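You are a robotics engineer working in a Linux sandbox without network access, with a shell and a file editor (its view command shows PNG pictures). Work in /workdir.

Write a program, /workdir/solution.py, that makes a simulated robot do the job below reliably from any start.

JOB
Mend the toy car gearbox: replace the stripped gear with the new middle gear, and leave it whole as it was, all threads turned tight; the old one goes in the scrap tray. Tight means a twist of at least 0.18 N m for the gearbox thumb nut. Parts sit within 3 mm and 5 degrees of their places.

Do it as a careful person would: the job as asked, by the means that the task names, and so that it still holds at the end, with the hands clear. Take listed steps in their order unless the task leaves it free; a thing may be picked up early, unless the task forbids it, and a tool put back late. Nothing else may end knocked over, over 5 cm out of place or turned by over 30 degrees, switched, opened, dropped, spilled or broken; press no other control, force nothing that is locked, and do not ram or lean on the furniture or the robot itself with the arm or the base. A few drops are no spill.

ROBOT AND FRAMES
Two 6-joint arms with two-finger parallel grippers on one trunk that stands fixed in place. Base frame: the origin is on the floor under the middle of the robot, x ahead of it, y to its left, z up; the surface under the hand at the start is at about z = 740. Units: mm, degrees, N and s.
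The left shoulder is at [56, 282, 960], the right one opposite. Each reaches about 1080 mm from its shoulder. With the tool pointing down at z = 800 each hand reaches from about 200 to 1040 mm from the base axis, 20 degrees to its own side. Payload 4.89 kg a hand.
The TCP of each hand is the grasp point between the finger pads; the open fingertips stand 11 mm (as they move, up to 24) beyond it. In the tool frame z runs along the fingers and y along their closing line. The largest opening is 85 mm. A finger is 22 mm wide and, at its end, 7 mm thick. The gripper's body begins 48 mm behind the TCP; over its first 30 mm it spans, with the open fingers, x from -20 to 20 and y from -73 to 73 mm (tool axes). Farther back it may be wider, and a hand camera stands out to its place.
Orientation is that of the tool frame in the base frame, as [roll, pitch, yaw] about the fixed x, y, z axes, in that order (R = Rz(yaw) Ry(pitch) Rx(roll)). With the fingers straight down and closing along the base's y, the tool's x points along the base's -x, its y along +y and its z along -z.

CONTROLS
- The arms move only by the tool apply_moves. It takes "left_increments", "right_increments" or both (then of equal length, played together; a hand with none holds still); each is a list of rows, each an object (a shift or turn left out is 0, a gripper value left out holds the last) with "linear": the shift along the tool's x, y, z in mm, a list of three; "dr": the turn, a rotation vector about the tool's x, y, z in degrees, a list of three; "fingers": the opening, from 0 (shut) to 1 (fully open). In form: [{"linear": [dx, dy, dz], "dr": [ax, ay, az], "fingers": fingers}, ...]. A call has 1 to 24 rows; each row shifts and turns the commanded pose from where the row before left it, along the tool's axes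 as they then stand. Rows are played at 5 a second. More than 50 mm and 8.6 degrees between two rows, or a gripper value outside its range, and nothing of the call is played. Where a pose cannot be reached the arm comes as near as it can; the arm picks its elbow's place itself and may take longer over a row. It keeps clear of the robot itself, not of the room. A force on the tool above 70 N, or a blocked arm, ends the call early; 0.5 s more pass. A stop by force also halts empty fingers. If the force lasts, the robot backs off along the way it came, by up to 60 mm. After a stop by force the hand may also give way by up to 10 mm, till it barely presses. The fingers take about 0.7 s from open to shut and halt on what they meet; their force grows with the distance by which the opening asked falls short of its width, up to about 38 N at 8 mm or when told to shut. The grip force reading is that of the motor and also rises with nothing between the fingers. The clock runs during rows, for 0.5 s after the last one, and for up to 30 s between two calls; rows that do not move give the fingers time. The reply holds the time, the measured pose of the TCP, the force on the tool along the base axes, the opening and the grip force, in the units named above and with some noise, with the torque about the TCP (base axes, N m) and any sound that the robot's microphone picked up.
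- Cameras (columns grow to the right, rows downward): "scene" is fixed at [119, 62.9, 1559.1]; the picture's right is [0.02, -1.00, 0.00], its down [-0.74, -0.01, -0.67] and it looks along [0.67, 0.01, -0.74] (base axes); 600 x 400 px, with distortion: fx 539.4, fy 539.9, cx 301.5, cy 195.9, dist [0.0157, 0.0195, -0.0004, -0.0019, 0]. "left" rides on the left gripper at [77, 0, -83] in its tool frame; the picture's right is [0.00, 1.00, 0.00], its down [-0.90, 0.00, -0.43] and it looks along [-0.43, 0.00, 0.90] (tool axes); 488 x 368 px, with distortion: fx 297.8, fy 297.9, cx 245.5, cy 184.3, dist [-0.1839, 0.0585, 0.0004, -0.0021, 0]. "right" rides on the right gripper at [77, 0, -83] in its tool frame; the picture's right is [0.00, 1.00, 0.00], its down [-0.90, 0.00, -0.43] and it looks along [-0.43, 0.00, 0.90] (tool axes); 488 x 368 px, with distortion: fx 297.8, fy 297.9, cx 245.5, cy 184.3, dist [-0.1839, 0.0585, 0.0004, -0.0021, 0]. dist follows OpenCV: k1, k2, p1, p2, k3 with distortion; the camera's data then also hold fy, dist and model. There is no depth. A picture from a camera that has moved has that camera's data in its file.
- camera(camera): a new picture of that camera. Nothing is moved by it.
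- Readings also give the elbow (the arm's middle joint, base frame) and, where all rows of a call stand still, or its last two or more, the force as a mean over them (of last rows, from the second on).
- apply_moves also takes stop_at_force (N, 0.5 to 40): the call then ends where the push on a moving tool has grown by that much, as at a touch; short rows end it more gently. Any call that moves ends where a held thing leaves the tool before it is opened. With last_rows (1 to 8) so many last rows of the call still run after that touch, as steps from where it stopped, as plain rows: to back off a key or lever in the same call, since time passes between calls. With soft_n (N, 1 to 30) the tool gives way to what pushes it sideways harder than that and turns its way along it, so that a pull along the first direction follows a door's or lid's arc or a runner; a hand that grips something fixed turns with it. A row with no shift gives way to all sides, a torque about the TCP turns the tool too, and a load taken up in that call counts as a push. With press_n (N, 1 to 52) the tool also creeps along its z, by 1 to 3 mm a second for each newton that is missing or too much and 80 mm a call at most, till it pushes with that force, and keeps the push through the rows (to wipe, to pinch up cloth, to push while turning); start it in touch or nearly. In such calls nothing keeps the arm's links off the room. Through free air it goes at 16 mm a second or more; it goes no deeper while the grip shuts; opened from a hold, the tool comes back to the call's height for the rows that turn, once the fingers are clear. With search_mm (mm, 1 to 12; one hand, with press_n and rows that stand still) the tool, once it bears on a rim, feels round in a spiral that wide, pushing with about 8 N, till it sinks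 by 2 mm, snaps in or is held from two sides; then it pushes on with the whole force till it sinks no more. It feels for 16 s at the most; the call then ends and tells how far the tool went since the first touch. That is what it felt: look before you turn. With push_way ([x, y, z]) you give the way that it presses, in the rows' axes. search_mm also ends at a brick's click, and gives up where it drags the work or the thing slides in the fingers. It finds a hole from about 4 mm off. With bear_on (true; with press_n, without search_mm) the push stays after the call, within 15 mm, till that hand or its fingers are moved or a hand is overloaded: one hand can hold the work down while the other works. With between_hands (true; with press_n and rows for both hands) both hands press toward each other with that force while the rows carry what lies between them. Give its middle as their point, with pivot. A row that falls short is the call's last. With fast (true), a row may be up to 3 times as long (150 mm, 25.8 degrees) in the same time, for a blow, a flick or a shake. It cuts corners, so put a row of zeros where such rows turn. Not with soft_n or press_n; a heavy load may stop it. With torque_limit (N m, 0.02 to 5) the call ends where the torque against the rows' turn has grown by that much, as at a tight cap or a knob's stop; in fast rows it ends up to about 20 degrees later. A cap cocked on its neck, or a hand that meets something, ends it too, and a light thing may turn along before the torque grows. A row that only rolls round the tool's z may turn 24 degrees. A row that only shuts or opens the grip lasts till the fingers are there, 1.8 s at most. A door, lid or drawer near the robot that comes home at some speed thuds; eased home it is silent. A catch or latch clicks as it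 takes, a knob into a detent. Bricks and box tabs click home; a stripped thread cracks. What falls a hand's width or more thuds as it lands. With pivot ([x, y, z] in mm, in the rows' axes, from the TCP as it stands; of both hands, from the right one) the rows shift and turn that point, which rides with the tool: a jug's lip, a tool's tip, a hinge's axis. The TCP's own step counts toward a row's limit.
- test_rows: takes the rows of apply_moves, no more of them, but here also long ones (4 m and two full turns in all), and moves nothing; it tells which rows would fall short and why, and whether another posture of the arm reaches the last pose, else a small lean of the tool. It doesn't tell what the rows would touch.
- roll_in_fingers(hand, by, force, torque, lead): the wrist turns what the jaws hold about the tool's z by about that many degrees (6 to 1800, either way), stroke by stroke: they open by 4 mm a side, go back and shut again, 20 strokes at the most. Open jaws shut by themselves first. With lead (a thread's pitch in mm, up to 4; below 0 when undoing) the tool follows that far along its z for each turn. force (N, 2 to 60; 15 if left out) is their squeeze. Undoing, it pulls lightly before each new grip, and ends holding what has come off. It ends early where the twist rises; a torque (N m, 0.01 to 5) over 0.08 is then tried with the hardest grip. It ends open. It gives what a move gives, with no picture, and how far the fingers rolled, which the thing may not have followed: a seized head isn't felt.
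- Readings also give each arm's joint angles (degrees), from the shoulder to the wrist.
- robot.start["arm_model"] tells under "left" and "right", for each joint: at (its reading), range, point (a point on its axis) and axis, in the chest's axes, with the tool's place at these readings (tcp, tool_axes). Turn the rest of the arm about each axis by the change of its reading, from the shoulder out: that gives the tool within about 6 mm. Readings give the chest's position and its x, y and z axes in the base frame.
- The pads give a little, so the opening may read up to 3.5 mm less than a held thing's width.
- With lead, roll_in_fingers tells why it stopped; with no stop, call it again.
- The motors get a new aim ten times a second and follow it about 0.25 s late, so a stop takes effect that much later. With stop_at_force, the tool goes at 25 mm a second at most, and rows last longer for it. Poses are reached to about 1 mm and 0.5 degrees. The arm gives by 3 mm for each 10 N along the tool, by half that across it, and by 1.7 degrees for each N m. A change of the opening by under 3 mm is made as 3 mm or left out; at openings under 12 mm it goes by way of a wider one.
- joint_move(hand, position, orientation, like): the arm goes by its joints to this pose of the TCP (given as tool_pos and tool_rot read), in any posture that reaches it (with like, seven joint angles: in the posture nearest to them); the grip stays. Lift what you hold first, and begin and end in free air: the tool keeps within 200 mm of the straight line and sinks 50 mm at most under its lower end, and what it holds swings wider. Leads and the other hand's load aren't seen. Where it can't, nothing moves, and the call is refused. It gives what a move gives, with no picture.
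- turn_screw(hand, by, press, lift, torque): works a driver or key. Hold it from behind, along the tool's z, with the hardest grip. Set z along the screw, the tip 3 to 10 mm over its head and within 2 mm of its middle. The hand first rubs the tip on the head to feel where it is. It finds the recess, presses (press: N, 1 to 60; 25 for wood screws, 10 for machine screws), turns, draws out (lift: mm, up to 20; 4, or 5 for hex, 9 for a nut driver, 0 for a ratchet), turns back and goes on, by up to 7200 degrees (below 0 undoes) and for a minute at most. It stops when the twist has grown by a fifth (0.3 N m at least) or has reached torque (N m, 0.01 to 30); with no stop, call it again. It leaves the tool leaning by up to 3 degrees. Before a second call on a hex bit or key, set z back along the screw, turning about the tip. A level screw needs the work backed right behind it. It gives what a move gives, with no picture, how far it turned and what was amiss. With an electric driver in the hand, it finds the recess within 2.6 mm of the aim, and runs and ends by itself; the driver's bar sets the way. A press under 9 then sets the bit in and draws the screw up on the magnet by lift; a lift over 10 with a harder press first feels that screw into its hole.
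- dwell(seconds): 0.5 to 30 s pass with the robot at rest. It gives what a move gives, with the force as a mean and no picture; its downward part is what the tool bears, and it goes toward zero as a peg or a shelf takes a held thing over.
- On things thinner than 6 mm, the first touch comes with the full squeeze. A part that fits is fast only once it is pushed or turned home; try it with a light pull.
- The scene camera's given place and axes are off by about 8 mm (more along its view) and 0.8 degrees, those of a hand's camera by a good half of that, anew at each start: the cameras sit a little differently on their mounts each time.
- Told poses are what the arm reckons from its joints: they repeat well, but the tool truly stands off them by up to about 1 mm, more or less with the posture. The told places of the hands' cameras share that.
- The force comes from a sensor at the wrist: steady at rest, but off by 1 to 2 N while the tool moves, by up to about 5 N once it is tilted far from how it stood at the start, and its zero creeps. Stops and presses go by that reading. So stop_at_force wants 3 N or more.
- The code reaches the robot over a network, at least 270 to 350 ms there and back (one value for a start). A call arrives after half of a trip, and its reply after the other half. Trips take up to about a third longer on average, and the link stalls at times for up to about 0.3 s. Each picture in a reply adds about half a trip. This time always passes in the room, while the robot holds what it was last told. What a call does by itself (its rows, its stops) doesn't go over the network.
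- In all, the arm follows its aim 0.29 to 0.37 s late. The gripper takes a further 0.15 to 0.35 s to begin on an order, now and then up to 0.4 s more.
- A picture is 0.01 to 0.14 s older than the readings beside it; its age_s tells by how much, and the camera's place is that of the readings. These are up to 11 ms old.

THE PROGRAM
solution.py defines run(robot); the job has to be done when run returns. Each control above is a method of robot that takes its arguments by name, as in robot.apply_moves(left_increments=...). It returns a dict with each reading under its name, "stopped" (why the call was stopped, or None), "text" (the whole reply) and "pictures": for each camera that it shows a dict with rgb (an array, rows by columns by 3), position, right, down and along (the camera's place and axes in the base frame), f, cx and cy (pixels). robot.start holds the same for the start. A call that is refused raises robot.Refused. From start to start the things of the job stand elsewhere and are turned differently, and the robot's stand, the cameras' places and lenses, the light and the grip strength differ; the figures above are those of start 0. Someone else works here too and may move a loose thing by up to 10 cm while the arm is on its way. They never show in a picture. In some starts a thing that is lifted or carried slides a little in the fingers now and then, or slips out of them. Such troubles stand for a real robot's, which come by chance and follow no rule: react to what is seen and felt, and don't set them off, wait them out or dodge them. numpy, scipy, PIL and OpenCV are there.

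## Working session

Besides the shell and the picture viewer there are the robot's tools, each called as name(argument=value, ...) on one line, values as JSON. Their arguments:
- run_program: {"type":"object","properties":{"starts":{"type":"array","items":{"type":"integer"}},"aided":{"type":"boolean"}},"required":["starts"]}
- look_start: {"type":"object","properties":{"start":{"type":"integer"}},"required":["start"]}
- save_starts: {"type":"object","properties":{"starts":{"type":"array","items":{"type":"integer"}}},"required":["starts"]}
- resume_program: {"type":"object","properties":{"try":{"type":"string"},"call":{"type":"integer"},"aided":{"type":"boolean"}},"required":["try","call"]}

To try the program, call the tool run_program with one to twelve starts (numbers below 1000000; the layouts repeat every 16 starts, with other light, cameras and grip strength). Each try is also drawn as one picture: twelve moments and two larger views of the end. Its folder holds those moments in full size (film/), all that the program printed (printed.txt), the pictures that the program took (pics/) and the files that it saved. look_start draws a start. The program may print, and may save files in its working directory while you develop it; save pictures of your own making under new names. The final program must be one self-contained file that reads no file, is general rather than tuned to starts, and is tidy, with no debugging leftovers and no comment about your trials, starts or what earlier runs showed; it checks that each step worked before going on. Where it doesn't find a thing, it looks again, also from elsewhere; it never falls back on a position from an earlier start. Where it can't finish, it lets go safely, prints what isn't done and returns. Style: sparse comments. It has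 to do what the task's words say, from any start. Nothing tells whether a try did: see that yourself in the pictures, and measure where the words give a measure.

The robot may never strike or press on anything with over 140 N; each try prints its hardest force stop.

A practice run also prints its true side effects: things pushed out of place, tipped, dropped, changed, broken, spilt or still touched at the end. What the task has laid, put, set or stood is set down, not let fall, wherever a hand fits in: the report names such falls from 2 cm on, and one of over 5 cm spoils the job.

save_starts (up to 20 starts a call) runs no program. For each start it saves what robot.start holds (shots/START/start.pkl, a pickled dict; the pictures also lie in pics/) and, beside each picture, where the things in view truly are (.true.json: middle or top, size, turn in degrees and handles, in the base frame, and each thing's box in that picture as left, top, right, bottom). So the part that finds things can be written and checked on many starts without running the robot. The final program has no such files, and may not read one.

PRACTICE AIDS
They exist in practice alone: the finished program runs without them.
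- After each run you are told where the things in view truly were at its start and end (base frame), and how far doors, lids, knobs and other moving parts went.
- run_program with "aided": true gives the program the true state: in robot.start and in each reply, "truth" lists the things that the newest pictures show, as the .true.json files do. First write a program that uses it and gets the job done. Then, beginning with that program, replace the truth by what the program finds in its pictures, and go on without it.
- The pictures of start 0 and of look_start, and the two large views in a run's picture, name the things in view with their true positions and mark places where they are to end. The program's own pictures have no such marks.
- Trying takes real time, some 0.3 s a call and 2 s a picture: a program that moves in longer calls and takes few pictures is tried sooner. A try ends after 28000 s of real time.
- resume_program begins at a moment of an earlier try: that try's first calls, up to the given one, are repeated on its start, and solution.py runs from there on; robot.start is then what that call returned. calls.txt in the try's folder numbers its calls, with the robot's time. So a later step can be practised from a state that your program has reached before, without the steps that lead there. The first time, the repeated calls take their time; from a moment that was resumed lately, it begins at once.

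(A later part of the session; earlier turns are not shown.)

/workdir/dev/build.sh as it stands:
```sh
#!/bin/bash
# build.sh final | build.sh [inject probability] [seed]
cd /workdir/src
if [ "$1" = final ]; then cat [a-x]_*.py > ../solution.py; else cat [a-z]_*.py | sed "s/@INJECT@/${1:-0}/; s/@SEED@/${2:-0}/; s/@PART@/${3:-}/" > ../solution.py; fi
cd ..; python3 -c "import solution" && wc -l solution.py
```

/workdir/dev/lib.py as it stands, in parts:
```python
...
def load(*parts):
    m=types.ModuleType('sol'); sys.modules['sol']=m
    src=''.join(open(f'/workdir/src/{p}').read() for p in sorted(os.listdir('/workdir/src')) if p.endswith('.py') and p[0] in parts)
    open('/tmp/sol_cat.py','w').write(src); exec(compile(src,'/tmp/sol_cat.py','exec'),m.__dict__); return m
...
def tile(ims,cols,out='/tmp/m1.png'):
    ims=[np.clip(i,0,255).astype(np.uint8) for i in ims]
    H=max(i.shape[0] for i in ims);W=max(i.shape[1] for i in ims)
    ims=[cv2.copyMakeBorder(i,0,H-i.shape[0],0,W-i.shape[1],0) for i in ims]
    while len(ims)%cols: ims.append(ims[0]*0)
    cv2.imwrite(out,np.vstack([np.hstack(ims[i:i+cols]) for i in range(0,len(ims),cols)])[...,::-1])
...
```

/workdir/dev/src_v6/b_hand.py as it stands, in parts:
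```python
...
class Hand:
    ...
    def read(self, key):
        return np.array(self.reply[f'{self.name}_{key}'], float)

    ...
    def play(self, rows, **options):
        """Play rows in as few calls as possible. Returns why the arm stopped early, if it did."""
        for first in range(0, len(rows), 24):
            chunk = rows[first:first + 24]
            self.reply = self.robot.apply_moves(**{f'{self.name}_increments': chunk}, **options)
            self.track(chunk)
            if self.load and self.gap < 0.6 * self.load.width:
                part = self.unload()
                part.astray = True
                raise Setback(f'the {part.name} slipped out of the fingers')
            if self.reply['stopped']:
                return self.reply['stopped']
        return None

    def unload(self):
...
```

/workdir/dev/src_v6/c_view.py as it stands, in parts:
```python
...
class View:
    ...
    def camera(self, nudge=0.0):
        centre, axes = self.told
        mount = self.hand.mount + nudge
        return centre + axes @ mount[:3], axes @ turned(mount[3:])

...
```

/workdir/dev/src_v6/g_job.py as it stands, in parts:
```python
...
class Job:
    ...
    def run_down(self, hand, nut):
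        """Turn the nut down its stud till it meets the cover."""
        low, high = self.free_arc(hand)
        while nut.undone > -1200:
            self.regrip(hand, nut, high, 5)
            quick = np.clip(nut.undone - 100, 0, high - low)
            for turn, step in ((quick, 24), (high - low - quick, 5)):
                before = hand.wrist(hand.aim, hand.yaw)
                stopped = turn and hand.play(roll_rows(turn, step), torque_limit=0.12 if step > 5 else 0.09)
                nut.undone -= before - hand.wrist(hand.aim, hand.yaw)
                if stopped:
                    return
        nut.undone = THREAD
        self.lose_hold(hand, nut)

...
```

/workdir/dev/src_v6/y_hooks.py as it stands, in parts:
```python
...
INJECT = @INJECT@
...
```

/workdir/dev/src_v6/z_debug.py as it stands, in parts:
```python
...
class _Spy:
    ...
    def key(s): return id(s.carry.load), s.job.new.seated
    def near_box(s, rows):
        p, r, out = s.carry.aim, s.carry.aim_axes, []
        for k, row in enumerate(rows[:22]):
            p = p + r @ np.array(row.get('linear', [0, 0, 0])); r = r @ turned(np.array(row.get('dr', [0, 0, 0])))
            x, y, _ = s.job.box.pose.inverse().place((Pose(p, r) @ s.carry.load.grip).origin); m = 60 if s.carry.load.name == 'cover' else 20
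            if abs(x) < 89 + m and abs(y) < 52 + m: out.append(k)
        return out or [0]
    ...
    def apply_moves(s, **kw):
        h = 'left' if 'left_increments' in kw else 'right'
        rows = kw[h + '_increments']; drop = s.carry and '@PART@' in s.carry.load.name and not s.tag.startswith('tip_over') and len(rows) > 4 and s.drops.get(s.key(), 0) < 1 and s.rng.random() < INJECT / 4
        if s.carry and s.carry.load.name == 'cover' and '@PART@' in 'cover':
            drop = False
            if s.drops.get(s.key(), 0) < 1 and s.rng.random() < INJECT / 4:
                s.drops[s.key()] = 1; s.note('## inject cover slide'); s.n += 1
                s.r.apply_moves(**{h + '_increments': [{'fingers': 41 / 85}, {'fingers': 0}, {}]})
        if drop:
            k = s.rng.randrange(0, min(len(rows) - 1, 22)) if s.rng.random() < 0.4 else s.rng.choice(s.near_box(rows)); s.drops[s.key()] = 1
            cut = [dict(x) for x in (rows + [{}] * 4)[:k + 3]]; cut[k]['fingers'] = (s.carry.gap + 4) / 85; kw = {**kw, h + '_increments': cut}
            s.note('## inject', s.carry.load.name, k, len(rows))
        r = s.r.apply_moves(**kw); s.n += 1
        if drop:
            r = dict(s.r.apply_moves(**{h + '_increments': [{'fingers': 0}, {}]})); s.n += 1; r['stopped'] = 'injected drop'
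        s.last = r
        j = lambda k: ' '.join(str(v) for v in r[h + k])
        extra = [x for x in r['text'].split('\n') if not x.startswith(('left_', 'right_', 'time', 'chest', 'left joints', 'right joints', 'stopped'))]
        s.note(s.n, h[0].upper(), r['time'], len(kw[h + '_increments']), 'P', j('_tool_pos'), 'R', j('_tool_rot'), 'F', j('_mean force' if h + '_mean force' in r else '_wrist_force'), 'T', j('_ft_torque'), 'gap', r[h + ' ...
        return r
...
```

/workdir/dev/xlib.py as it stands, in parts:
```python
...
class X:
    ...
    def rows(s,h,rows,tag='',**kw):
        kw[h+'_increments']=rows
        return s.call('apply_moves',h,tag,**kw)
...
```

run_program(starts=[312], aided=true)

```text
start 312: the program ran to its end; ended at 786 s after 326 calls; force stops 0; side effects: none; picture: runs/048_start312/film.png
truly, at the start (base frame, mm): gearbox base middle [555.0, -162.0, 766.0], turned -103.0 degrees; middle gear middle [685.0, 18.0, 750.0], turned 151.0 degrees; drive gear middle [544.0, -212.0, 782.0], turned -103.0 degrees; gearbox cover middle [555.0, -162.0, 793.0], turned -103.0 degrees; gearbox thumb nut middle [516.0, -155.0, 793.0], turned -103.0 degrees; gearbox thumb nut middle [594.0, -172.0, 793.0], turned -103.0 degrees; scrap tray inside top [389.0, -63.0, 744.0], turned -135.0 degrees; scrap tray middle [389.0, -63.0, 751.0], turned -135.0 degrees
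truly, at the end (base frame, mm): gearbox base middle [556.0, -163.0, 766.0], turned -103.0 degrees; middle gear middle [553.0, -176.0, 768.0], turned 154.0 degrees; drive gear middle [545.0, -213.0, 782.0], turned -90.0 degrees; gearbox cover middle [556.0, -163.0, 793.0], turned -103.0 degrees; gearbox thumb nut middle [517.0, -155.0, 793.0], turned 29.0 degrees; gearbox thumb nut middle [595.0, -173.0, 793.0], turned 29.0 degrees; stripped gear middle [390.0, -63.0, 754.0], turned -78.0 degrees; scrap tray inside top [389.0, -63.0, 744.0], turned -135.0 degrees
```

```bash
cd /workdir && cat > solution.py <<'E'
def run(robot):
    print(robot.start['text'])
    for k in range(2):
        r = robot.apply_moves(right_increments=[{}, {}])
        print([l for l in r['text'].split('\n') if not l.startswith(('left', 'chest'))])
    print([(t['name'], t.get('centre'), t.get('tilt')) for t in robot.camera(camera='right')['truth']])
E
python3 - <<'E'
import glob,cv2,sys
sys.path.insert(0,'/workdir/dev')
from lib import tile
fs=sorted(glob.glob('/workdir/runs/047_start312/pics/*_right.png'))[-2:]
tile([cv2.imread(f)[...,::-1] for f in fs],2)
E
```

```text
(no output)
```

resume_program(try="047_start312", call=102, aided=true)

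```text
start 312: the program ran to its end; ended at 289 s after 3 calls; force stops 0; side effects: none; picture: runs/049_start312/film.png
truly, at the start (base frame, mm): gearbox base middle [555.0, -162.0, 766.0], turned -103.0 degrees; middle gear middle [685.0, 18.0, 750.0], turned 151.0 degrees; drive gear middle [544.0, -212.0, 782.0], turned -103.0 degrees; gearbox cover middle [555.0, -162.0, 793.0], turned -103.0 degrees; gearbox thumb nut middle [516.0, -155.0, 793.0], turned -103.0 degrees; gearbox thumb nut middle [594.0, -172.0, 793.0], turned -103.0 degrees; scrap tray inside top [389.0, -63.0, 744.0], turned -135.0 degrees; scrap tray middle [389.0, -63.0, 751.0], turned -135.0 degrees
truly, at the end (base frame, mm): gearbox base middle [559.0, -162.0, 766.0], turned -103.0 degrees; middle gear middle [685.0, 18.0, 750.0], turned 151.0 degrees; drive gear middle [548.0, -212.0, 782.0], turned -104.0 degrees; gearbox cover middle [559.0, -162.0, 793.0], turned -103.0 degrees; gearbox thumb nut middle [444.0, -180.0, 748.0], turned 46.0 degrees; gearbox thumb nut middle [660.0, -172.0, 748.0], turned 44.0 degrees; scrap tray inside top [389.0, -63.0, 744.0], turned -135.0 degrees; scrap tray middle [389.0, -63.0, 751.0], turned -135.0 degrees; gearbox leaflet middle [866.0, -203.0, 873.0], turned -129.0 degrees; circuit breaker middle [880.0, 145.0, 777.0], turned -135.0 degrees
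time: 285.7
left_tool_pos: [400.4, 519.5, 1150.3]
left_tool_rot: [180.0, -0.2, 179.9]
left_wrist_force: [-0.6, 0.4, -0.5]
left_ft_torque: [-0.06, -0.06, 0.01]
left_finger_gap: 85.1
left_grasp_force: 0.1
left_joint angles: [-38.4, -22.2, 0.0, 106.5, 84.1, 90.2, -38.5]
left_elbow: [-61.9, 314.9, 1352.9]
right_tool_pos: [568.5, -99.6, 885.0]
right_tool_rot: [-179.8, 0.2, -101.2]
right_wrist_force: [-0.1, -0.1, 0.3]
right_ft_torque: [-0.01, -0.02, 0.0]
right_finger_gap: 23.7
right_grasp_force: 1.7
right_joint angles: [19.3, 22.7, 0.0, 102.4, 125.5, 90.0, -59.5]
right_elbow: [212.0, -359.0, 1352.0]
right joints allow a turn about the tool's z of: [230.0, -110.0]
chest position: [0.0, 0.1, 960.1]
chest axes: [[1.0, 0.0, 0.0], [0.0, 1.0, 0.0], [0.0, 0.0, 1.0]]
stopped in row 13 (right hand): the held thing left the tool; the commanded pose is now the measured one
['time: 287.0', 'right_tool_pos: [568.5, -99.6, 885.2]', 'right_tool_rot: [-179.7, 0.2, -101.2]', 'right_wrist_force: [0.1, -0.2, 0.0]', 'right_mean force: [-0.02, -0.13, 0.11]', 'right_ft_torque: [0.02, 0.01, -0.01]', 'right_finger_gap: 0.0', 'right_grasp_force: 28.4', 'right_joint angles: [19.3, 22.7, 0.0, 102.4, 125.4, 90.0, -59.5]', 'right_elbow: [212.0, -359.0, 1352.0]', "right joints allow a turn about the tool's z of: [230.0, -110.0]"]
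['time: 288.3', 'right_tool_pos: [568.5, -99.6, 885.2]', 'right_tool_rot: [-179.7, 0.2, -101.2]', 'right_wrist_force: [0.0, -0.2, 0.1]', 'right_mean force: [-0.01, -0.12, 0.11]', 'right_ft_torque: [0.01, 0.0, -0.01]', 'right_finger_gap: 0.0', 'right_grasp_force: 28.7', 'right_joint angles: [19.3, 22.7, 0.0, 102.5, 125.4, 90.0, -59.5]', 'right_elbow: [212.0, -359.0, 1352.0]', "right joints allow a turn about the tool's z of: [230.0, -110.0]"]
[('gearbox base', [559.0, -162.0, 766.0], 0), ('middle gear', [685.0, 18.0, 750.0], 0), ('drive gear', [548.0, -212.0, 782.0], 0), ('gearbox cover', [559.0, -162.0, 793.0], 0), ('gearbox thumb nut', [444.0, -180.0, 748.0], 0), ('gearbox thumb nut', [660.0, -172.0, 748.0], 0), ('scrap tray inside', None, None), ('scrap tray', [389.0, -63.0, 751.0], 0), ('gearbox leaflet', [866.0, -203.0, 873.0], 0), ('circuit breaker', [880.0, 145.0, 777.0], 0)]
```

View /tmp/m1.png

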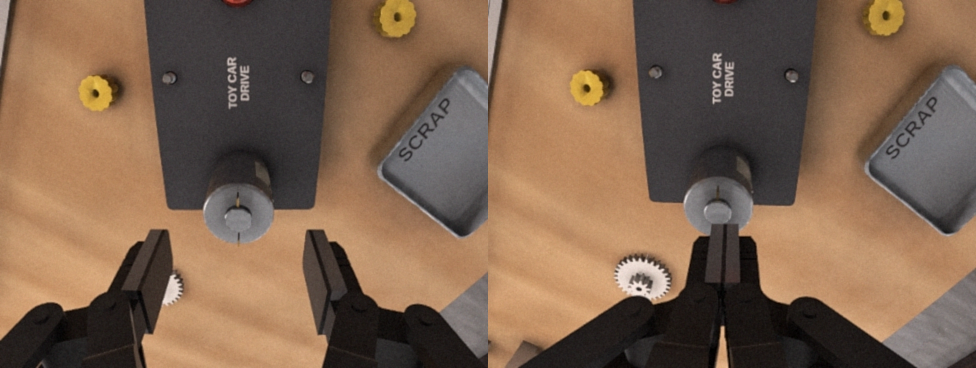

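```bash
cd /workdir && dev/build.sh final >/dev/null; grep -H "left the tool" runs/*/log.txt | sed -E 's/ R [-0-9. ]+ F.*gap/ gap/' | cut -c1-210 | awk '{print}' | tail -60; echo; grep -h "stopped in" runs/04[0-3]*/log.txt | sed -E 's/.*stopped in row [0-9]+ \((left|right) hand\)//; s/[-0-9.]+/N/g' | cut -c1-150 | sort | uniq -c | sort -rn | head
```

```text
runs/017_start2/log.txt:213 L 569.3 18 P 738.1 132.1 874.8 gap 0.0 25.7 stopped in row 10 (left hand): the held thing left the tool; the commanded pose is now the measured one 
runs/020_start4/log.txt:101 R 296.5 5 P 491.7 -20.8 843.7 gap 0.0 28.7 stopped in row 2 (right hand): the held thing left the tool; the commanded pose is now the measured one 
runs/024_start10/log.txt:157 R 421.7 24 P 631.3 -10.7 809.8 gap 0.0 28.6 stopped in row 11 (right hand): the held thing left the tool; the commanded pose is now the measured one 
runs/024_start10/log.txt:404 R 1031.1 24 P 696.0 -39.3 781.2 gap 0.0 29.5 stopped in row 11 (right hand): the held thing left the tool; the commanded pose is now the measured one 
runs/027_start125/log.txt:347 R 842.3 12 P 692.6 60.3 781.5 gap 0.0 32.7 stopped in row 12 (right hand): the held thing left the tool; the commanded pose is now the measured one 
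runs/032_start213/log.txt:138 R 361.4 8 P 834.4 -70.8 834.4 gap 0.0 23.6 stopped in row 6 (right hand): the held thing left the tool; the commanded pose is now the measured one 
runs/032_start213/log.txt:201 L 507.4 24 P 859.4 125.0 789.9 gap 0.0 23.8 stopped in row 7 (left hand): the held thing left the tool; the commanded pose is now the measured one 
runs/035_start209/log.txt:204 R 500.4 16 P 539.6 -308.0 792.3 gap 0.0 27.4 stopped in row 15 (right hand): the held thing left the tool; the commanded pose is now the measured one 
runs/037_start123/log.txt:389 R 943.2 18 P 798.6 -183.9 808.5 gap 0.0 28.2 stopped in row 13 (right hand): the held thing left the tool; the commanded pose is now the measured one 
runs/039_start104/log.txt:663 R 1605.1 5 P 443.5 -186.4 778.4 gap 35.2 6.6 stopped in row 3 (right hand): the held thing left the tool; the commanded pose is now the measured one 
runs/042_start123/log.txt:161 R 443.4 4 P 538.4 -169.4 788.9 gap 0.0 28.5 stopped in row 1 (right hand): the held thing left the tool; the commanded pose is now the measured one 

    431 : the force on the tool changed by as much as was asked; the commanded pose now lies on the row's line, as far along as the tool got 
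     49 : the torque grew by the amount asked; the commanded pose is now the measured one 
      1 : the held thing left the tool; the commanded pose is now the measured one 
      1 : the force on the tool changed by as much as was asked; the commanded pose now lies on the row's line, as far along as the tool got ['the right wrist
```

```bash
cd /workdir && sed -n 655,672p runs/039_start104/log.txt | cut -c1-230; echo; for x in 017_start2:213 020_start4:101 024_start10:157 024_start10:404 027_start125:347 032_start213:138 032_start213:201 035_start209:204 037_start123:389 042_start123:161; do f=runs/${x%:*}/log.txt; n=${x#*:}; awk -v n=$n '/^>>/{t=$0} $1==n && /left the tool/{print FILENAME, t; getline; print "    ", substr($0,1,100)}' $f; done; ls runs | wc -l; ls runs/*/log.txt | wc -l
```

```text
    fit OPEN_BOX (553.6 -160.6 740.0 y-102.2 t0.0) -> (553.6 -160.1 740.0 y-102.3 t0.0) share 0.96
>> touch_down right
361 R 872.9 23 P 542.9 -210.2 807.1 R -179.9 0.2 -104.3 F 0.6 -0.3 0.1 T 0.06 0.08 0.01 gap 22.1 33.8 stopped in row 21 (right hand): the force on the tool changed by as much as was asked; the commanded pose now lies on the row's 
    above -0.1
>> let_go right
362 R 874.9 3 P 542.9 -210.2 807.1 R -179.9 0.2 -104.3 F 0.43 -0.27 0.24 T 0.07 0.08 0.01 gap 35.5 0.1  
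363 R 876.7 4 P 543.0 -210.3 849.0 R 179.7 0.1 -104.3 F 0.0 -0.3 -0.5 T 0.06 -0.02 -0.01 gap 36.0 0.0  
>> inspect right gearbox
364 R 878.5 4 P 554.0 -160.1 874.9 R 179.8 0.0 -102.3 F 0.4 -0.9 -0.1 T 0.13 0.02 0.0 gap 85.1 0.1  
365 camera right ['base 554 -160 766 y-102 t0', 'middl 551 -173 768 y154 t0', 'drive 543 -210 782 y-90 t0', 'cover 564 61 786 y-102 t0', 'nut 442 -170 752 y48 t90', 'nut 651 -169 748 y50 t0', 'strip 389 -63 754 y-78 t0', 'scrap 38
    search OPEN_BOX -> (553.6 -160.1 740.0 y-99.3 t0.0) score 0.79
    fit OPEN_BOX (553.6 -160.1 740.0 y-99.3 t0.0) -> (553.6 -160.5 740.0 y-102.1 t0.0) share 0.96
    fit OPEN_BOX (553.6 -160.1 740.0 y-102.3 t0.0) -> (553.6 -160.5 740.0 y-102.2 t0.0) share 0.96
    fit DRIVE_GEAR (542.9 -210.4 768.0 y-89.3 t0.0) -> (543.2 -210.2 768.0 y-89.5 t0.0) share 1.00
>> install cover
>> put_in cover
>> take_hold right cover
366 R 882.7 10 P 577.0 121.3 875.4 R 179.8 0.0 -102.3 F -0.3 -0.7 -0.1 T 0.11 -0.07 0.0 gap 58.4 0.2  

runs/017_start2/log.txt >> lift left cover
     !! put_in Dropped('the cover slipped out of the fingers')
runs/020_start4/log.txt >> recover right thumb nut
     >> look_about right thumb nut
runs/024_start10/log.txt >> lift right stripped gear
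     !! scrap Setback('the stripped gear slipped out of the fingers')
runs/024_start10/log.txt >> lift right thumb nut
     !! put_in Setback('the thumb nut slipped out of the fingers')
runs/027_start125/log.txt >> set_aside right
     !! set_aside Setback('the thumb nut slipped out of the fingers')
runs/032_start213/log.txt >> lift right drive gear
     !! lift Setback('the drive gear slipped out of the fingers')
runs/032_start213/log.txt >> lift left new gear
     !! put_in Setback('the new gear slipped out of the fingers')
runs/035_start209/log.txt >> set_aside right
     !! set_aside Setback('the drive gear slipped out of the fingers')
runs/037_start123/log.txt >> set_aside right
     !! set_aside Setback('the thumb nut slipped out of the fingers')
runs/042_start123/log.txt >> lift right thumb nut
     !! tip_over Setback('the thumb nut slipped out of the fingers')
225
174
```

```bash
cd /workdir && n=$(grep -n "left the tool" runs/039_start104/log.txt | cut -d: -f1); sed -n "$((n-12)),$((n+14))p" runs/039_start104/log.txt | cut -c1-200
```

```text
    fit OVERTURNED_NUT (439.9 -181.9 740.0 y0.0 t0.0) -> (439.2 -182.1 740.0 y0.0 t0.0) share 0.15
    search LYING_NUT -> (440.9 -183.9 740.0 y-42.0 t0.0) score 0.81
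    search LYING_NUT -> (450.9 -193.9 785.0 y-36.0 t0.0) score 0.25
>> tip_over thumb nut
>> take_hold right thumb nut
657 R 1589.1 20 P 455.9 -197.9 824.7 R 162.3 -9.6 -160.5 F -0.1 0.4 1.1 T -0.11 -0.04 -0.01 gap 52.0 0.0  
658 R 1590.9 4 P 456.8 -199.5 811.1 R 162.9 -9.6 -160.6 F -1.06 -4.07 8.45 T -0.18 -0.09 -0.08 gap 53.1 2.3  
659 R 1593.5 8 P 449.7 -192.4 783.2 R 162.7 -9.9 -160.5 F 0.81 -2.46 3.98 T 0.02 -0.02 -0.05 gap 56.8 1.0  
660 R 1594.9 2 P 449.1 -191.2 783.3 R 162.7 -9.9 -160.6 F 0.8 -2.7 3.9 T 0.08 -0.08 -0.09 gap 56.8 1.6  
661 R 1597.5 8 P 444.3 -186.4 767.0 R 162.7 -9.9 -160.6 F -0.02 -2.53 4.46 T 0.04 -0.09 -0.06 gap 58.4 1.0  
662 R 1603.9 3 P 443.7 -186.7 766.4 R 162.1 -9.7 -160.5 F -2.19 -1.08 5.3 T 0.09 -0.12 -0.06 gap 35.2 9.8  
>> lift right thumb nut
663 R 1605.1 5 P 443.5 -186.4 778.4 R 162.2 -9.8 -160.6 F -0.5 -0.6 0.4 T 0.07 -0.04 -0.09 gap 35.2 6.6 stopped in row 3 (right hand): the held thing left the tool; the commanded pose is now the measu
!! lift Trouble('the thumb nut does not come up')
>> set_aside right
664 R 1607.4 3 P 441.4 -185.6 787.6 R 162.2 -9.8 -160.6 F -0.8 -0.6 0.8 T 0.05 -0.11 -0.08 gap 35.2 6.2  
>> touch_down right
665 R 1610.8 17 P 441.0 -185.7 767.1 R 162.2 -9.8 -160.6 F -0.3 -1.1 1.2 T 0.06 -0.05 -0.05 gap 35.2 6.4 stopped in row 13 (right hand): the force on the tool changed by as much as was asked; the comm
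    above 2.5
>> let_go right
666 R 1614.0 3 P 441.7 -186.3 768.1 R 162.2 -9.6 -160.7 F -0.65 -0.81 4.6 T 0.01 -0.13 -0.04 gap 46.7 0.7  
667 R 1615.8 4 P 441.1 -185.8 809.1 R 162.2 -9.8 -160.7 F -0.1 -0.4 0.0 T 0.03 -0.01 -0.06 gap 40.8 0.4  
668 R 1620.7 20 P 399.6 -519.5 1147.8 R -180.0 -0.3 179.9 F 0.3 0.6 -0.7 T -0.06 0.03 -0.01 gap 40.3 0.1  
```

```bash
cd /workdir && python3 - <<'E'
def edit(p,pairs):
    s=open(p).read()
    for a,b in pairs:
        assert s.count(a)==1,(a,s.count(a)); s=s.replace(a,b)
    open(p,'w').write(s)
edit('src/b_hand.py',[("""            if self.load and self.gap < 0.6 * self.load.width:
""","""            stopped = self.reply['stopped']
            if self.load and (self.gap < 0.6 * self.load.width or 'left the tool' in (stopped or '')):
"""),("""            if self.reply['stopped']:
                return self.reply['stopped']
        return None
""","""            if stopped:
                return stopped
        return None
""")])
edit('src/z_debug.py',[("""        if drop:
            k = s.rng.randrange(0, min(len(rows) - 1, 22)) if s.rng.random() < 0.4 else s.rng.choice(s.near_box(rows)); s.drops[s.key()] = 1
""","""        if '@PART@' == 'LIFT' and s.tag.startswith('lift') and not s.job.tipping:
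            s.carry = s.job.hands[h == 'right']; drop = s.drops.get(s.key(), 0) < 1 and s.rng.random() < INJECT * (2 if s.carry.load.name == 'cover' else 1)
        if drop:
            k = s.rng.randrange(0, min(len(rows) - 1, 22)) if s.rng.random() < 0.4 or s.tag.startswith('lift') else s.rng.choice(s.near_box(rows)); s.drops[s.key()] = 1
"""),("""        r = s.r.apply_moves(**kw); s.n += 1
        if drop:""","""        if s.tag.startswith('lift'): s.carry = None
        r = s.r.apply_moves(**kw); s.n += 1
        if drop:""")])
open('src/y_hooks.py','a').write("""Job.tipping = False
_to = Job.tip_over
def _to2(self, *a):
    self.tipping = True
    try: return _to(self, *a)
    finally: self.tipping = False
Job.tip_over = _to2
""")
E
dev/build.sh 0.45 5 LIFT
```

```text
1573 solution.py
```

run_program(starts=[312,100,101,102,103,105,112,115], aided=true)

```text
start 312: the program ran to its end; ended at 431 s after 178 calls; force stops 0; side effects: none; picture: runs/050_start312/film.png
truly, at the start (base frame, mm): gearbox base middle [555.0, -162.0, 766.0], turned -103.0 degrees; middle gear middle [685.0, 18.0, 750.0], turned 151.0 degrees; drive gear middle [544.0, -212.0, 782.0], turned -103.0 degrees; gearbox cover middle [555.0, -162.0, 793.0], turned -103.0 degrees; gearbox thumb nut middle [516.0, -155.0, 793.0], turned -103.0 degrees; gearbox thumb nut middle [594.0, -172.0, 793.0], turned -103.0 degrees; scrap tray inside top [389.0, -63.0, 744.0], turned -135.0 degrees; scrap tray middle [389.0, -63.0, 751.0], turned -135.0 degrees
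truly, at the end (base frame, mm): gearbox base middle [557.0, -161.0, 766.0], turned -100.0 degrees; first gear middle [561.0, -136.0, 758.0], turned -100.0 degrees; middle gear middle [685.0, 18.0, 750.0], turned 151.0 degrees; drive gear middle [548.0, -211.0, 782.0], turned -100.0 degrees; gearbox cover middle [555.0, 64.0, 786.0], turned -100.0 degrees; gearbox thumb nut middle [452.0, -174.0, 748.0], turned 88.0 degrees; gearbox thumb nut middle [660.0, -173.0, 748.0], turned 88.0 degrees; stripped gear middle [555.0, -174.0, 768.0], turned -100.0 degrees; scrap tray inside top [389.0, -63.0, 744.0], turned -135.0 degrees
the thumb nut slipped out of the fingers; trying again
the thumb nut slipped out of the fingers; trying again
Stopped: the cover does not come up. Not done: take off the cover; take off the drive gear; put the stripped gear in the scrap tray; fit the new gear; fit the drive gear; fit the cover; screw the thumb nut tight; screw the thumb nut tight; slide the gearbox back to where it stood.

start 100: the program ran to its end; ended at 656 s after 272 calls; force stops 0; side effects: none; picture: runs/050_start100/film.png
truly, at the start (base frame, mm): gearbox base middle [623.0, -90.0, 766.0], turned 170.0 degrees; middle gear middle [783.0, 36.0, 750.0], turned 103.0 degrees; drive gear middle [573.0, -81.0, 782.0], turned 170.0 degrees; gearbox cover middle [623.0, -90.0, 793.0], turned 170.0 degrees; gearbox thumb nut middle [629.0, -50.0, 793.0], turned 170.0 degrees; gearbox thumb nut middle [615.0, -129.0, 793.0], turned 170.0 degrees; scrap tray inside top [389.0, -63.0, 744.0], turned -135.0 degrees; gearbox leaflet middle [819.0, -236.0, 873.0], turned -134.0 degrees; scrap tray middle [389.0, -63.0, 751.0], turned -135.0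 degrees
truly, at the end (base frame, mm): gearbox base middle [624.0, -90.0, 766.0], turned 172.0 degrees; first gear middle [649.0, -94.0, 758.0], turned 171.0 degrees; middle gear middle [612.0, -88.0, 768.0], turned 57.0 degrees; drive gear middle [574.0, -83.0, 782.0], turned -175.0 degrees; gearbox cover middle [597.0, 68.0, 786.0], turned 170.0 degrees; gearbox thumb nut middle [773.0, -52.0, 748.0], turned -41.0 degrees; gearbox thumb nut middle [619.0, -195.0, 748.0], turned 5.0 degrees; stripped gear middle [390.0, -63.0, 754.0], turned 176.0 degrees; scrap tray inside top [389.0, -63.0, 744.0], turned -135.0 degrees
the thumb nut slipped out of the fingers; trying again
the cover slipped out of the fingers; trying again
the drive gear slipped out of the fingers; trying again
Stopped: the cover does not come up. Not done: fit the cover; screw the thumb nut tight; screw the thumb nut tight; slide the gearbox back to where it stood.

start 101: the program ran to its end; ended at 800 s after 318 calls; force stops 0; side effects: none; picture: runs/050_start101/film.png
truly, at the start (base frame, mm): gearbox base middle [829.0, -23.0, 766.0], turned -85.0 degrees; middle gear middle [870.0, 186.0, 750.0], turned 147.0 degrees; drive gear middle [833.0, -74.0, 782.0], turned -85.0 degrees; gearbox cover middle [829.0, -23.0, 793.0], turned -85.0 degrees; gearbox thumb nut middle [789.0, -27.0, 793.0], turned -85.0 degrees; gearbox thumb nut middle [869.0, -21.0, 793.0], turned -85.0 degrees; scrap tray inside top [620.0, -170.0, 744.0], turned -90.0 degrees; circuit breaker middle [820.0, 325.0, 777.0], turned -90.0 degrees; circuit breaker middle [813.0, 375.0, 777.0], turned -90.0 degrees; scrap tray middle [620.0, -170.0, 751.0], turned -90.0 degrees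; circuit breaker middle [818.0, 425.0, 777.0], turned -90.0 degrees; circuit breaker middle [815.0, 475.0, 777.0], turned -90.0 degrees; earth leakage switch middle [940.0, 370.0, 777.0], turned -90.0 degrees; circuit breaker middle [812.0, 525.0, 777.0], turned -90.0 degrees; blank module middle [938.0, 440.0, 773.0], turned -90.0 degrees
truly, at the end (base frame, mm): gearbox base middle [824.0, -24.0, 766.0], turned -81.0 degrees; first gear middle [820.0, 1.0, 758.0], turned -81.0 degrees; middle gear middle [826.0, -36.0, 768.0], turned 99.0 degrees; drive gear middle [832.0, -74.0, 782.0], turned -17.0 degrees; gearbox cover middle [668.0, 45.0, 786.0], turned -83.0 degrees; gearbox thumb nut middle [748.0, -149.0, 748.0], turned 113.0 degrees; gearbox thumb nut middle [868.0, -165.0, 748.0], turned 113.0 degrees; stripped gear middle [621.0, -170.0, 754.0], turned -93.0 degrees; scrap tray inside top [620.0, -170.0, 744.0], turned -90.0 degrees
the thumb nut slipped out of the fingers; trying again
the thumb nut slipped out of the fingers; trying again
the cover slipped out of the fingers; trying again
the new gear slipped out of the fingers; trying again
Stopped: the cover does not come up. Not done: fit the cover; screw the thumb nut tight; screw the thumb nut tight; slide the gearbox back to where it stood.

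start 102: the program ran to its end; ended at 387 s after 147 calls; force stops 0; side effects: none; picture: runs/050_start102/film.png
truly, at the start (base frame, mm): gearbox base middle [696.0, -126.0, 766.0], turned -104.0 degrees; middle gear middle [690.0, 135.0, 750.0], turned 168.0 degrees; drive gear middle [683.0, -176.0, 782.0], turned -104.0 degrees; gearbox cover middle [696.0, -126.0, 793.0], turned -104.0 degrees; gearbox thumb nut middle [656.0, -118.0, 793.0], turned -104.0 degrees; gearbox thumb nut middle [734.0, -137.0, 793.0], turned -104.0 degrees; scrap tray inside top [495.0, -28.0, 744.0], turned -135.0 degrees; scrap tray middle [495.0, -28.0, 751.0], turned -135.0 degrees; gearbox leaflet middle [930.0, -219.0, 873.0], turned -139.0 degrees
truly, at the end (base frame, mm): gearbox base middle [696.0, -125.0, 766.0], turned -101.0 degrees; first gear middle [700.0, -101.0, 758.0], turned -101.0 degrees; middle gear middle [690.0, 135.0, 750.0], turned 168.0 degrees; drive gear middle [686.0, -175.0, 782.0], turned -101.0 degrees; gearbox cover middle [827.0, 20.0, 786.0], turned -41.0 degrees; gearbox thumb nut middle [587.0, -140.0, 748.0], turned 45.0 degrees; gearbox thumb nut middle [796.0, -134.0, 748.0], turned 85.0 degrees; stripped gear middle [693.0, -138.0, 768.0], turned -101.0 degrees; scrap tray inside top [495.0, -28.0, 744.0], turned -135.0 degrees
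the thumb nut slipped out of the fingers; trying again
Stopped: the cover does not come up. Not done: take off the cover; take off the drive gear; put the stripped gear in the scrap tray; fit the new gear; fit the drive gear; fit the cover; screw the thumb nut tight; screw the thumb nut tight; slide the gearbox back to where it stood.

start 103: the program ran to its end; ended at 562 s after 229 calls; force stops 0; side effects: none; picture: runs/050_start103/film.png
truly, at the start (base frame, mm): gearbox base middle [678.0, -59.0, 766.0], turned -163.0 degrees; middle gear middle [599.0, 88.0, 750.0], turned 171.0 degrees; drive gear middle [629.0, -74.0, 782.0], turned -163.0 degrees; gearbox cover middle [678.0, -59.0, 793.0], turned -163.0 degrees; gearbox thumb nut middle [665.0, -21.0, 793.0], turned -163.0 degrees; gearbox thumb nut middle [689.0, -97.0, 793.0], turned -163.0 degrees; scrap tray inside top [460.0, 7.0, 744.0], turned -135.0 degrees; gearbox leaflet middle [881.0, -176.0, 873.0], turned -138.0 degrees; scrap tray middle [460.0, 7.0, 751.0], turned -135.0 degrees
truly, at the end (base frame, mm): gearbox base middle [679.0, -57.0, 766.0], turned -157.0 degrees; first gear middle [702.0, -47.0, 758.0], turned -157.0 degrees; middle gear middle [667.0, -62.0, 768.0], turned 165.0 degrees; drive gear middle [632.0, -77.0, 782.0], turned -157.0 degrees; gearbox cover middle [702.0, 162.0, 786.0], turned 130.0 degrees; gearbox thumb nut middle [659.0, 44.0, 748.0], turned -12.0 degrees; gearbox thumb nut middle [651.0, -173.0, 748.0], turned 75.0 degrees; stripped gear middle [459.0, 7.0, 754.0], turned -137.0 degrees; scrap tray inside top [460.0, 7.0, 744.0], turned -135.0 degrees
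the cover slipped out of the fingers; trying again
Stopped: the cover does not come up. Not done: fit the cover; screw the thumb nut tight; screw the thumb nut tight; slide the gearbox back to where it stood.

start 105: the program ran to its end; ended at 684 s after 275 calls; force stops 0; side effects: none; picture: runs/050_start105/film.png
truly, at the start (base frame, mm): gearbox base middle [657.0, 51.0, 766.0], turned 149.0 degrees; middle gear middle [771.0, 178.0, 750.0], turned -65.0 degrees; drive gear middle [614.0, 78.0, 782.0], turned 149.0 degrees; gearbox cover middle [657.0, 51.0, 793.0], turned 149.0 degrees; gearbox thumb nut middle [677.0, 86.0, 793.0], turned 149.0 degrees; gearbox thumb nut middle [636.0, 18.0, 793.0], turned 149.0 degrees; scrap tray inside top [424.0, -28.0, 744.0], turned -135.0 degrees; gearbox leaflet middle [907.0, -159.0, 873.0], turned -118.0 degrees; scrap tray middle [424.0, -28.0, 751.0], turned -135.0 degrees
truly, at the end (base frame, mm): gearbox base middle [658.0, 50.0, 766.0], turned 152.0 degrees; first gear middle [679.0, 38.0, 758.0], turned 151.0 degrees; middle gear middle [646.0, 56.0, 768.0], turned -28.0 degrees; drive gear middle [613.0, 74.0, 782.0], turned 152.0 degrees; gearbox cover middle [636.0, -107.0, 786.0], turned 150.0 degrees; gearbox thumb nut middle [675.0, 164.0, 748.0], turned -20.0 degrees; gearbox thumb nut middle [506.0, 78.0, 748.0], turned -23.0 degrees; stripped gear middle [425.0, -29.0, 754.0], turned 138.0 degrees; scrap tray inside top [424.0, -28.0, 744.0], turned -135.0 degrees
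the thumb nut slipped out of the fingers; trying again
the thumb nut slipped out of the fingers; trying again
the cover slipped out of the fingers; trying again
Stopped: the cover does not come up. Not done: fit the cover; screw the thumb nut tight; screw the thumb nut tight; slide the gearbox back to where it stood.

start 112: the program ran to its end; ended at 838 s after 342 calls; force stops 0; side effects: none; picture: runs/050_start112/film.png
truly, at the start (base frame, mm): gearbox base middle [814.0, 3.0, 766.0], turned -131.0 degrees; middle gear middle [865.0, 166.0, 750.0], turned -5.0 degrees; drive gear middle [781.0, -36.0, 782.0], turned -131.0 degrees; gearbox cover middle [814.0, 3.0, 793.0], turned -131.0 degrees; gearbox thumb nut middle [784.0, 28.0, 793.0], turned -131.0 degrees; gearbox thumb nut middle [844.0, -25.0, 793.0], turned -131.0 degrees; scrap tray inside top [621.0, 128.0, 744.0], turned -15.0 degrees; gearbox leaflet middle [899.0, -187.0, 873.0], turned -130.0 degrees; scrap tray middle [621.0, 128.0, 751.0], turned -15.0 degrees
truly, at the end (base frame, mm): gearbox base middle [813.0, 3.0, 766.0], turned -128.0 degrees; first gear middle [829.0, 23.0, 758.0], turned -128.0 degrees; middle gear middle [805.0, -7.0, 768.0], turned 13.0 degrees; drive gear middle [782.0, -37.0, 782.0], turned -129.0 degrees; gearbox cover middle [661.0, -147.0, 786.0], turned -130.0 degrees; gearbox thumb nut middle [684.0, 20.0, 748.0], turned 66.0 degrees; gearbox thumb nut middle [764.0, 109.0, 748.0], turned -83.0 degrees; stripped gear middle [621.0, 128.0, 754.0], turned -138.0 degrees; scrap tray inside top [621.0, 128.0, 744.0], turned -15.0 degrees
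the thumb nut slipped out of the fingers; trying again
the cover slipped out of the fingers; trying again
the drive gear slipped out of the fingers; trying again
the stripped gear slipped out of the fingers; trying again
the new gear slipped out of the fingers; trying again
Stopped: the cover does not come up. Not done: fit the cover; screw the thumb nut tight; screw the thumb nut tight; slide the gearbox back to where it stood.

start 115: the program ran to its end; ended at 868 s after 352 calls; force stops 0; side effects: none; picture: runs/050_start115/film.png
truly, at the start (base frame, mm): gearbox base middle [736.0, 18.0, 766.0], turned 44.0 degrees; middle gear middle [807.0, -141.0, 750.0], turned -28.0 degrees; drive gear middle [773.0, 54.0, 782.0], turned 44.0 degrees; gearbox cover middle [736.0, 18.0, 793.0], turned 44.0 degrees; gearbox thumb nut middle [765.0, -10.0, 793.0], turned 44.0 degrees; gearbox thumb nut middle [709.0, 48.0, 793.0], turned 44.0 degrees; scrap tray inside top [930.0, 120.0, 744.0], turned 90.0 degrees; gearbox leaflet middle [461.0, -48.0, 873.0], turned 97.0 degrees; earth leakage switch middle [610.0, -420.0, 777.0], turned 90.0 degrees; circuit breaker middle [730.0, -375.0, 777.0], turned 90.0 degrees; blank module middle [612.0, -490.0, 773.0], turned 90.0 degrees; circuit breaker middle [737.0, -425.0, 777.0], turned 90.0 degrees; circuit breaker middle [732.0, -475.0, 777.0], turned 90.0 degrees; main switch middle [615.0, -560.0, 777.0], turned 90.0 degrees; circuit breaker middle [735.0, -525.0, 777.0], turned 90.0 degrees
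truly, at the end (base frame, mm): gearbox base middle [736.0, 18.0, 766.0], turned 46.0 degrees; first gear middle [718.0, 0.0, 758.0], turned 45.0 degrees; middle gear middle [745.0, 27.0, 768.0], turned -32.0 degrees; drive gear middle [772.0, 55.0, 782.0], turned 32.0 degrees; gearbox cover middle [708.0, -218.0, 786.0], turned -58.0 degrees; gearbox thumb nut middle [645.0, -91.0, 748.0], turned -123.0 degrees; gearbox thumb nut middle [660.0, 94.0, 748.0], turned -127.0 degrees; stripped gear middle [928.0, 120.0, 754.0], turned 63.0 degrees; scrap tray inside top [930.0, 120.0, 744.0], turned 90.0 degrees; fuse box leaflet middle [411.0, -795.0, 873.0], turned 90.0 degrees; blank module middle [612.0, -490.0, 773.0], turned 90.0 degrees; main switch middle [615.0, -560.0, 777.0], turned 90.0 degrees; earth leakage switch middle [610.0, -420.0, 777.0], turned 90.0 degrees
the thumb nut slipped out of the fingers; trying again
the thumb nut slipped out of the fingers; trying again
the cover slipped out of the fingers; trying again
the drive gear slipped out of the fingers; trying again
Stopped: the cover does not come up. Not done: fit the cover; screw the thumb nut tight; screw the thumb nut tight; slide the gearbox back to where it stood.
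```

```bash
cd /workdir && for s in 312 100 101 102 103 105 112 115; do grep -B2 "does not come up" runs/050_start$s/log.txt | sed -E 's/ R [-0-9. ]+ F.*gap/ gap/' | cut -c1-120; done
```

```text
## inject cover 1 13
153 R 389.0 4 P 567.4 -98.3 840.4 gap 36.8 35.9 injected drop 
!! lift Trouble('the cover does not come up')
## inject cover 2 4
265 R 638.9 5 P 658.5 56.5 826.1 gap 36.7 33.3 injected drop 
!! lift Trouble('the cover does not come up')
## inject cover 1 4
311 R 782.1 4 P 661.4 107.0 825.3 gap 36.9 37.4 injected drop 
!! lift Trouble('the cover does not come up')
## inject cover 3 13
128 R 351.5 6 P 707.4 -62.2 851.3 gap 36.8 33.2 injected drop 
!! lift Trouble('the cover does not come up')
## inject cover 1 4
222 R 544.6 4 P 740.9 115.3 825.3 gap 36.8 40.3 injected drop 
!! lift Trouble('the cover does not come up')
## inject cover 1 4
268 L 665.8 4 P 691.7 -140.3 824.8 gap 36.8 38.7 injected drop 
!! lift Trouble('the cover does not come up')
## inject cover 1 4
335 L 819.6 4 P 702.3 -98.0 824.9 gap 36.9 43.6 injected drop 
!! lift Trouble('the cover does not come up')
## inject cover 2 4
345 L 850.8 5 P 668.4 -156.0 824.9 gap 36.9 32.0 injected drop 
!! lift Trouble('the cover does not come up')
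```

```bash
cd /workdir && python3 - <<'E'
p='src/z_debug.py'; s=open(p).read()
a="""; s.n += 1; r['stopped'] = 'injected drop'
"""
b="""; s.n += 1
            if r[h + '_finger_gap'] > 15: r = s.r.apply_moves(**{h + '_increments': rows[k + 3:] or [{}]}); s.n += 1
            else: r['stopped'] = 'injected drop'
"""
assert s.count(a)==1; s=s.replace(a,b)
a="""(rows + [{}] * 4)[:k + 3]]; cut[k]"""
assert s.count(a)==1
open(p,'w').write(s)
E
dev/build.sh 0.45 6 LIFT
```

```text
1575 solution.py
```

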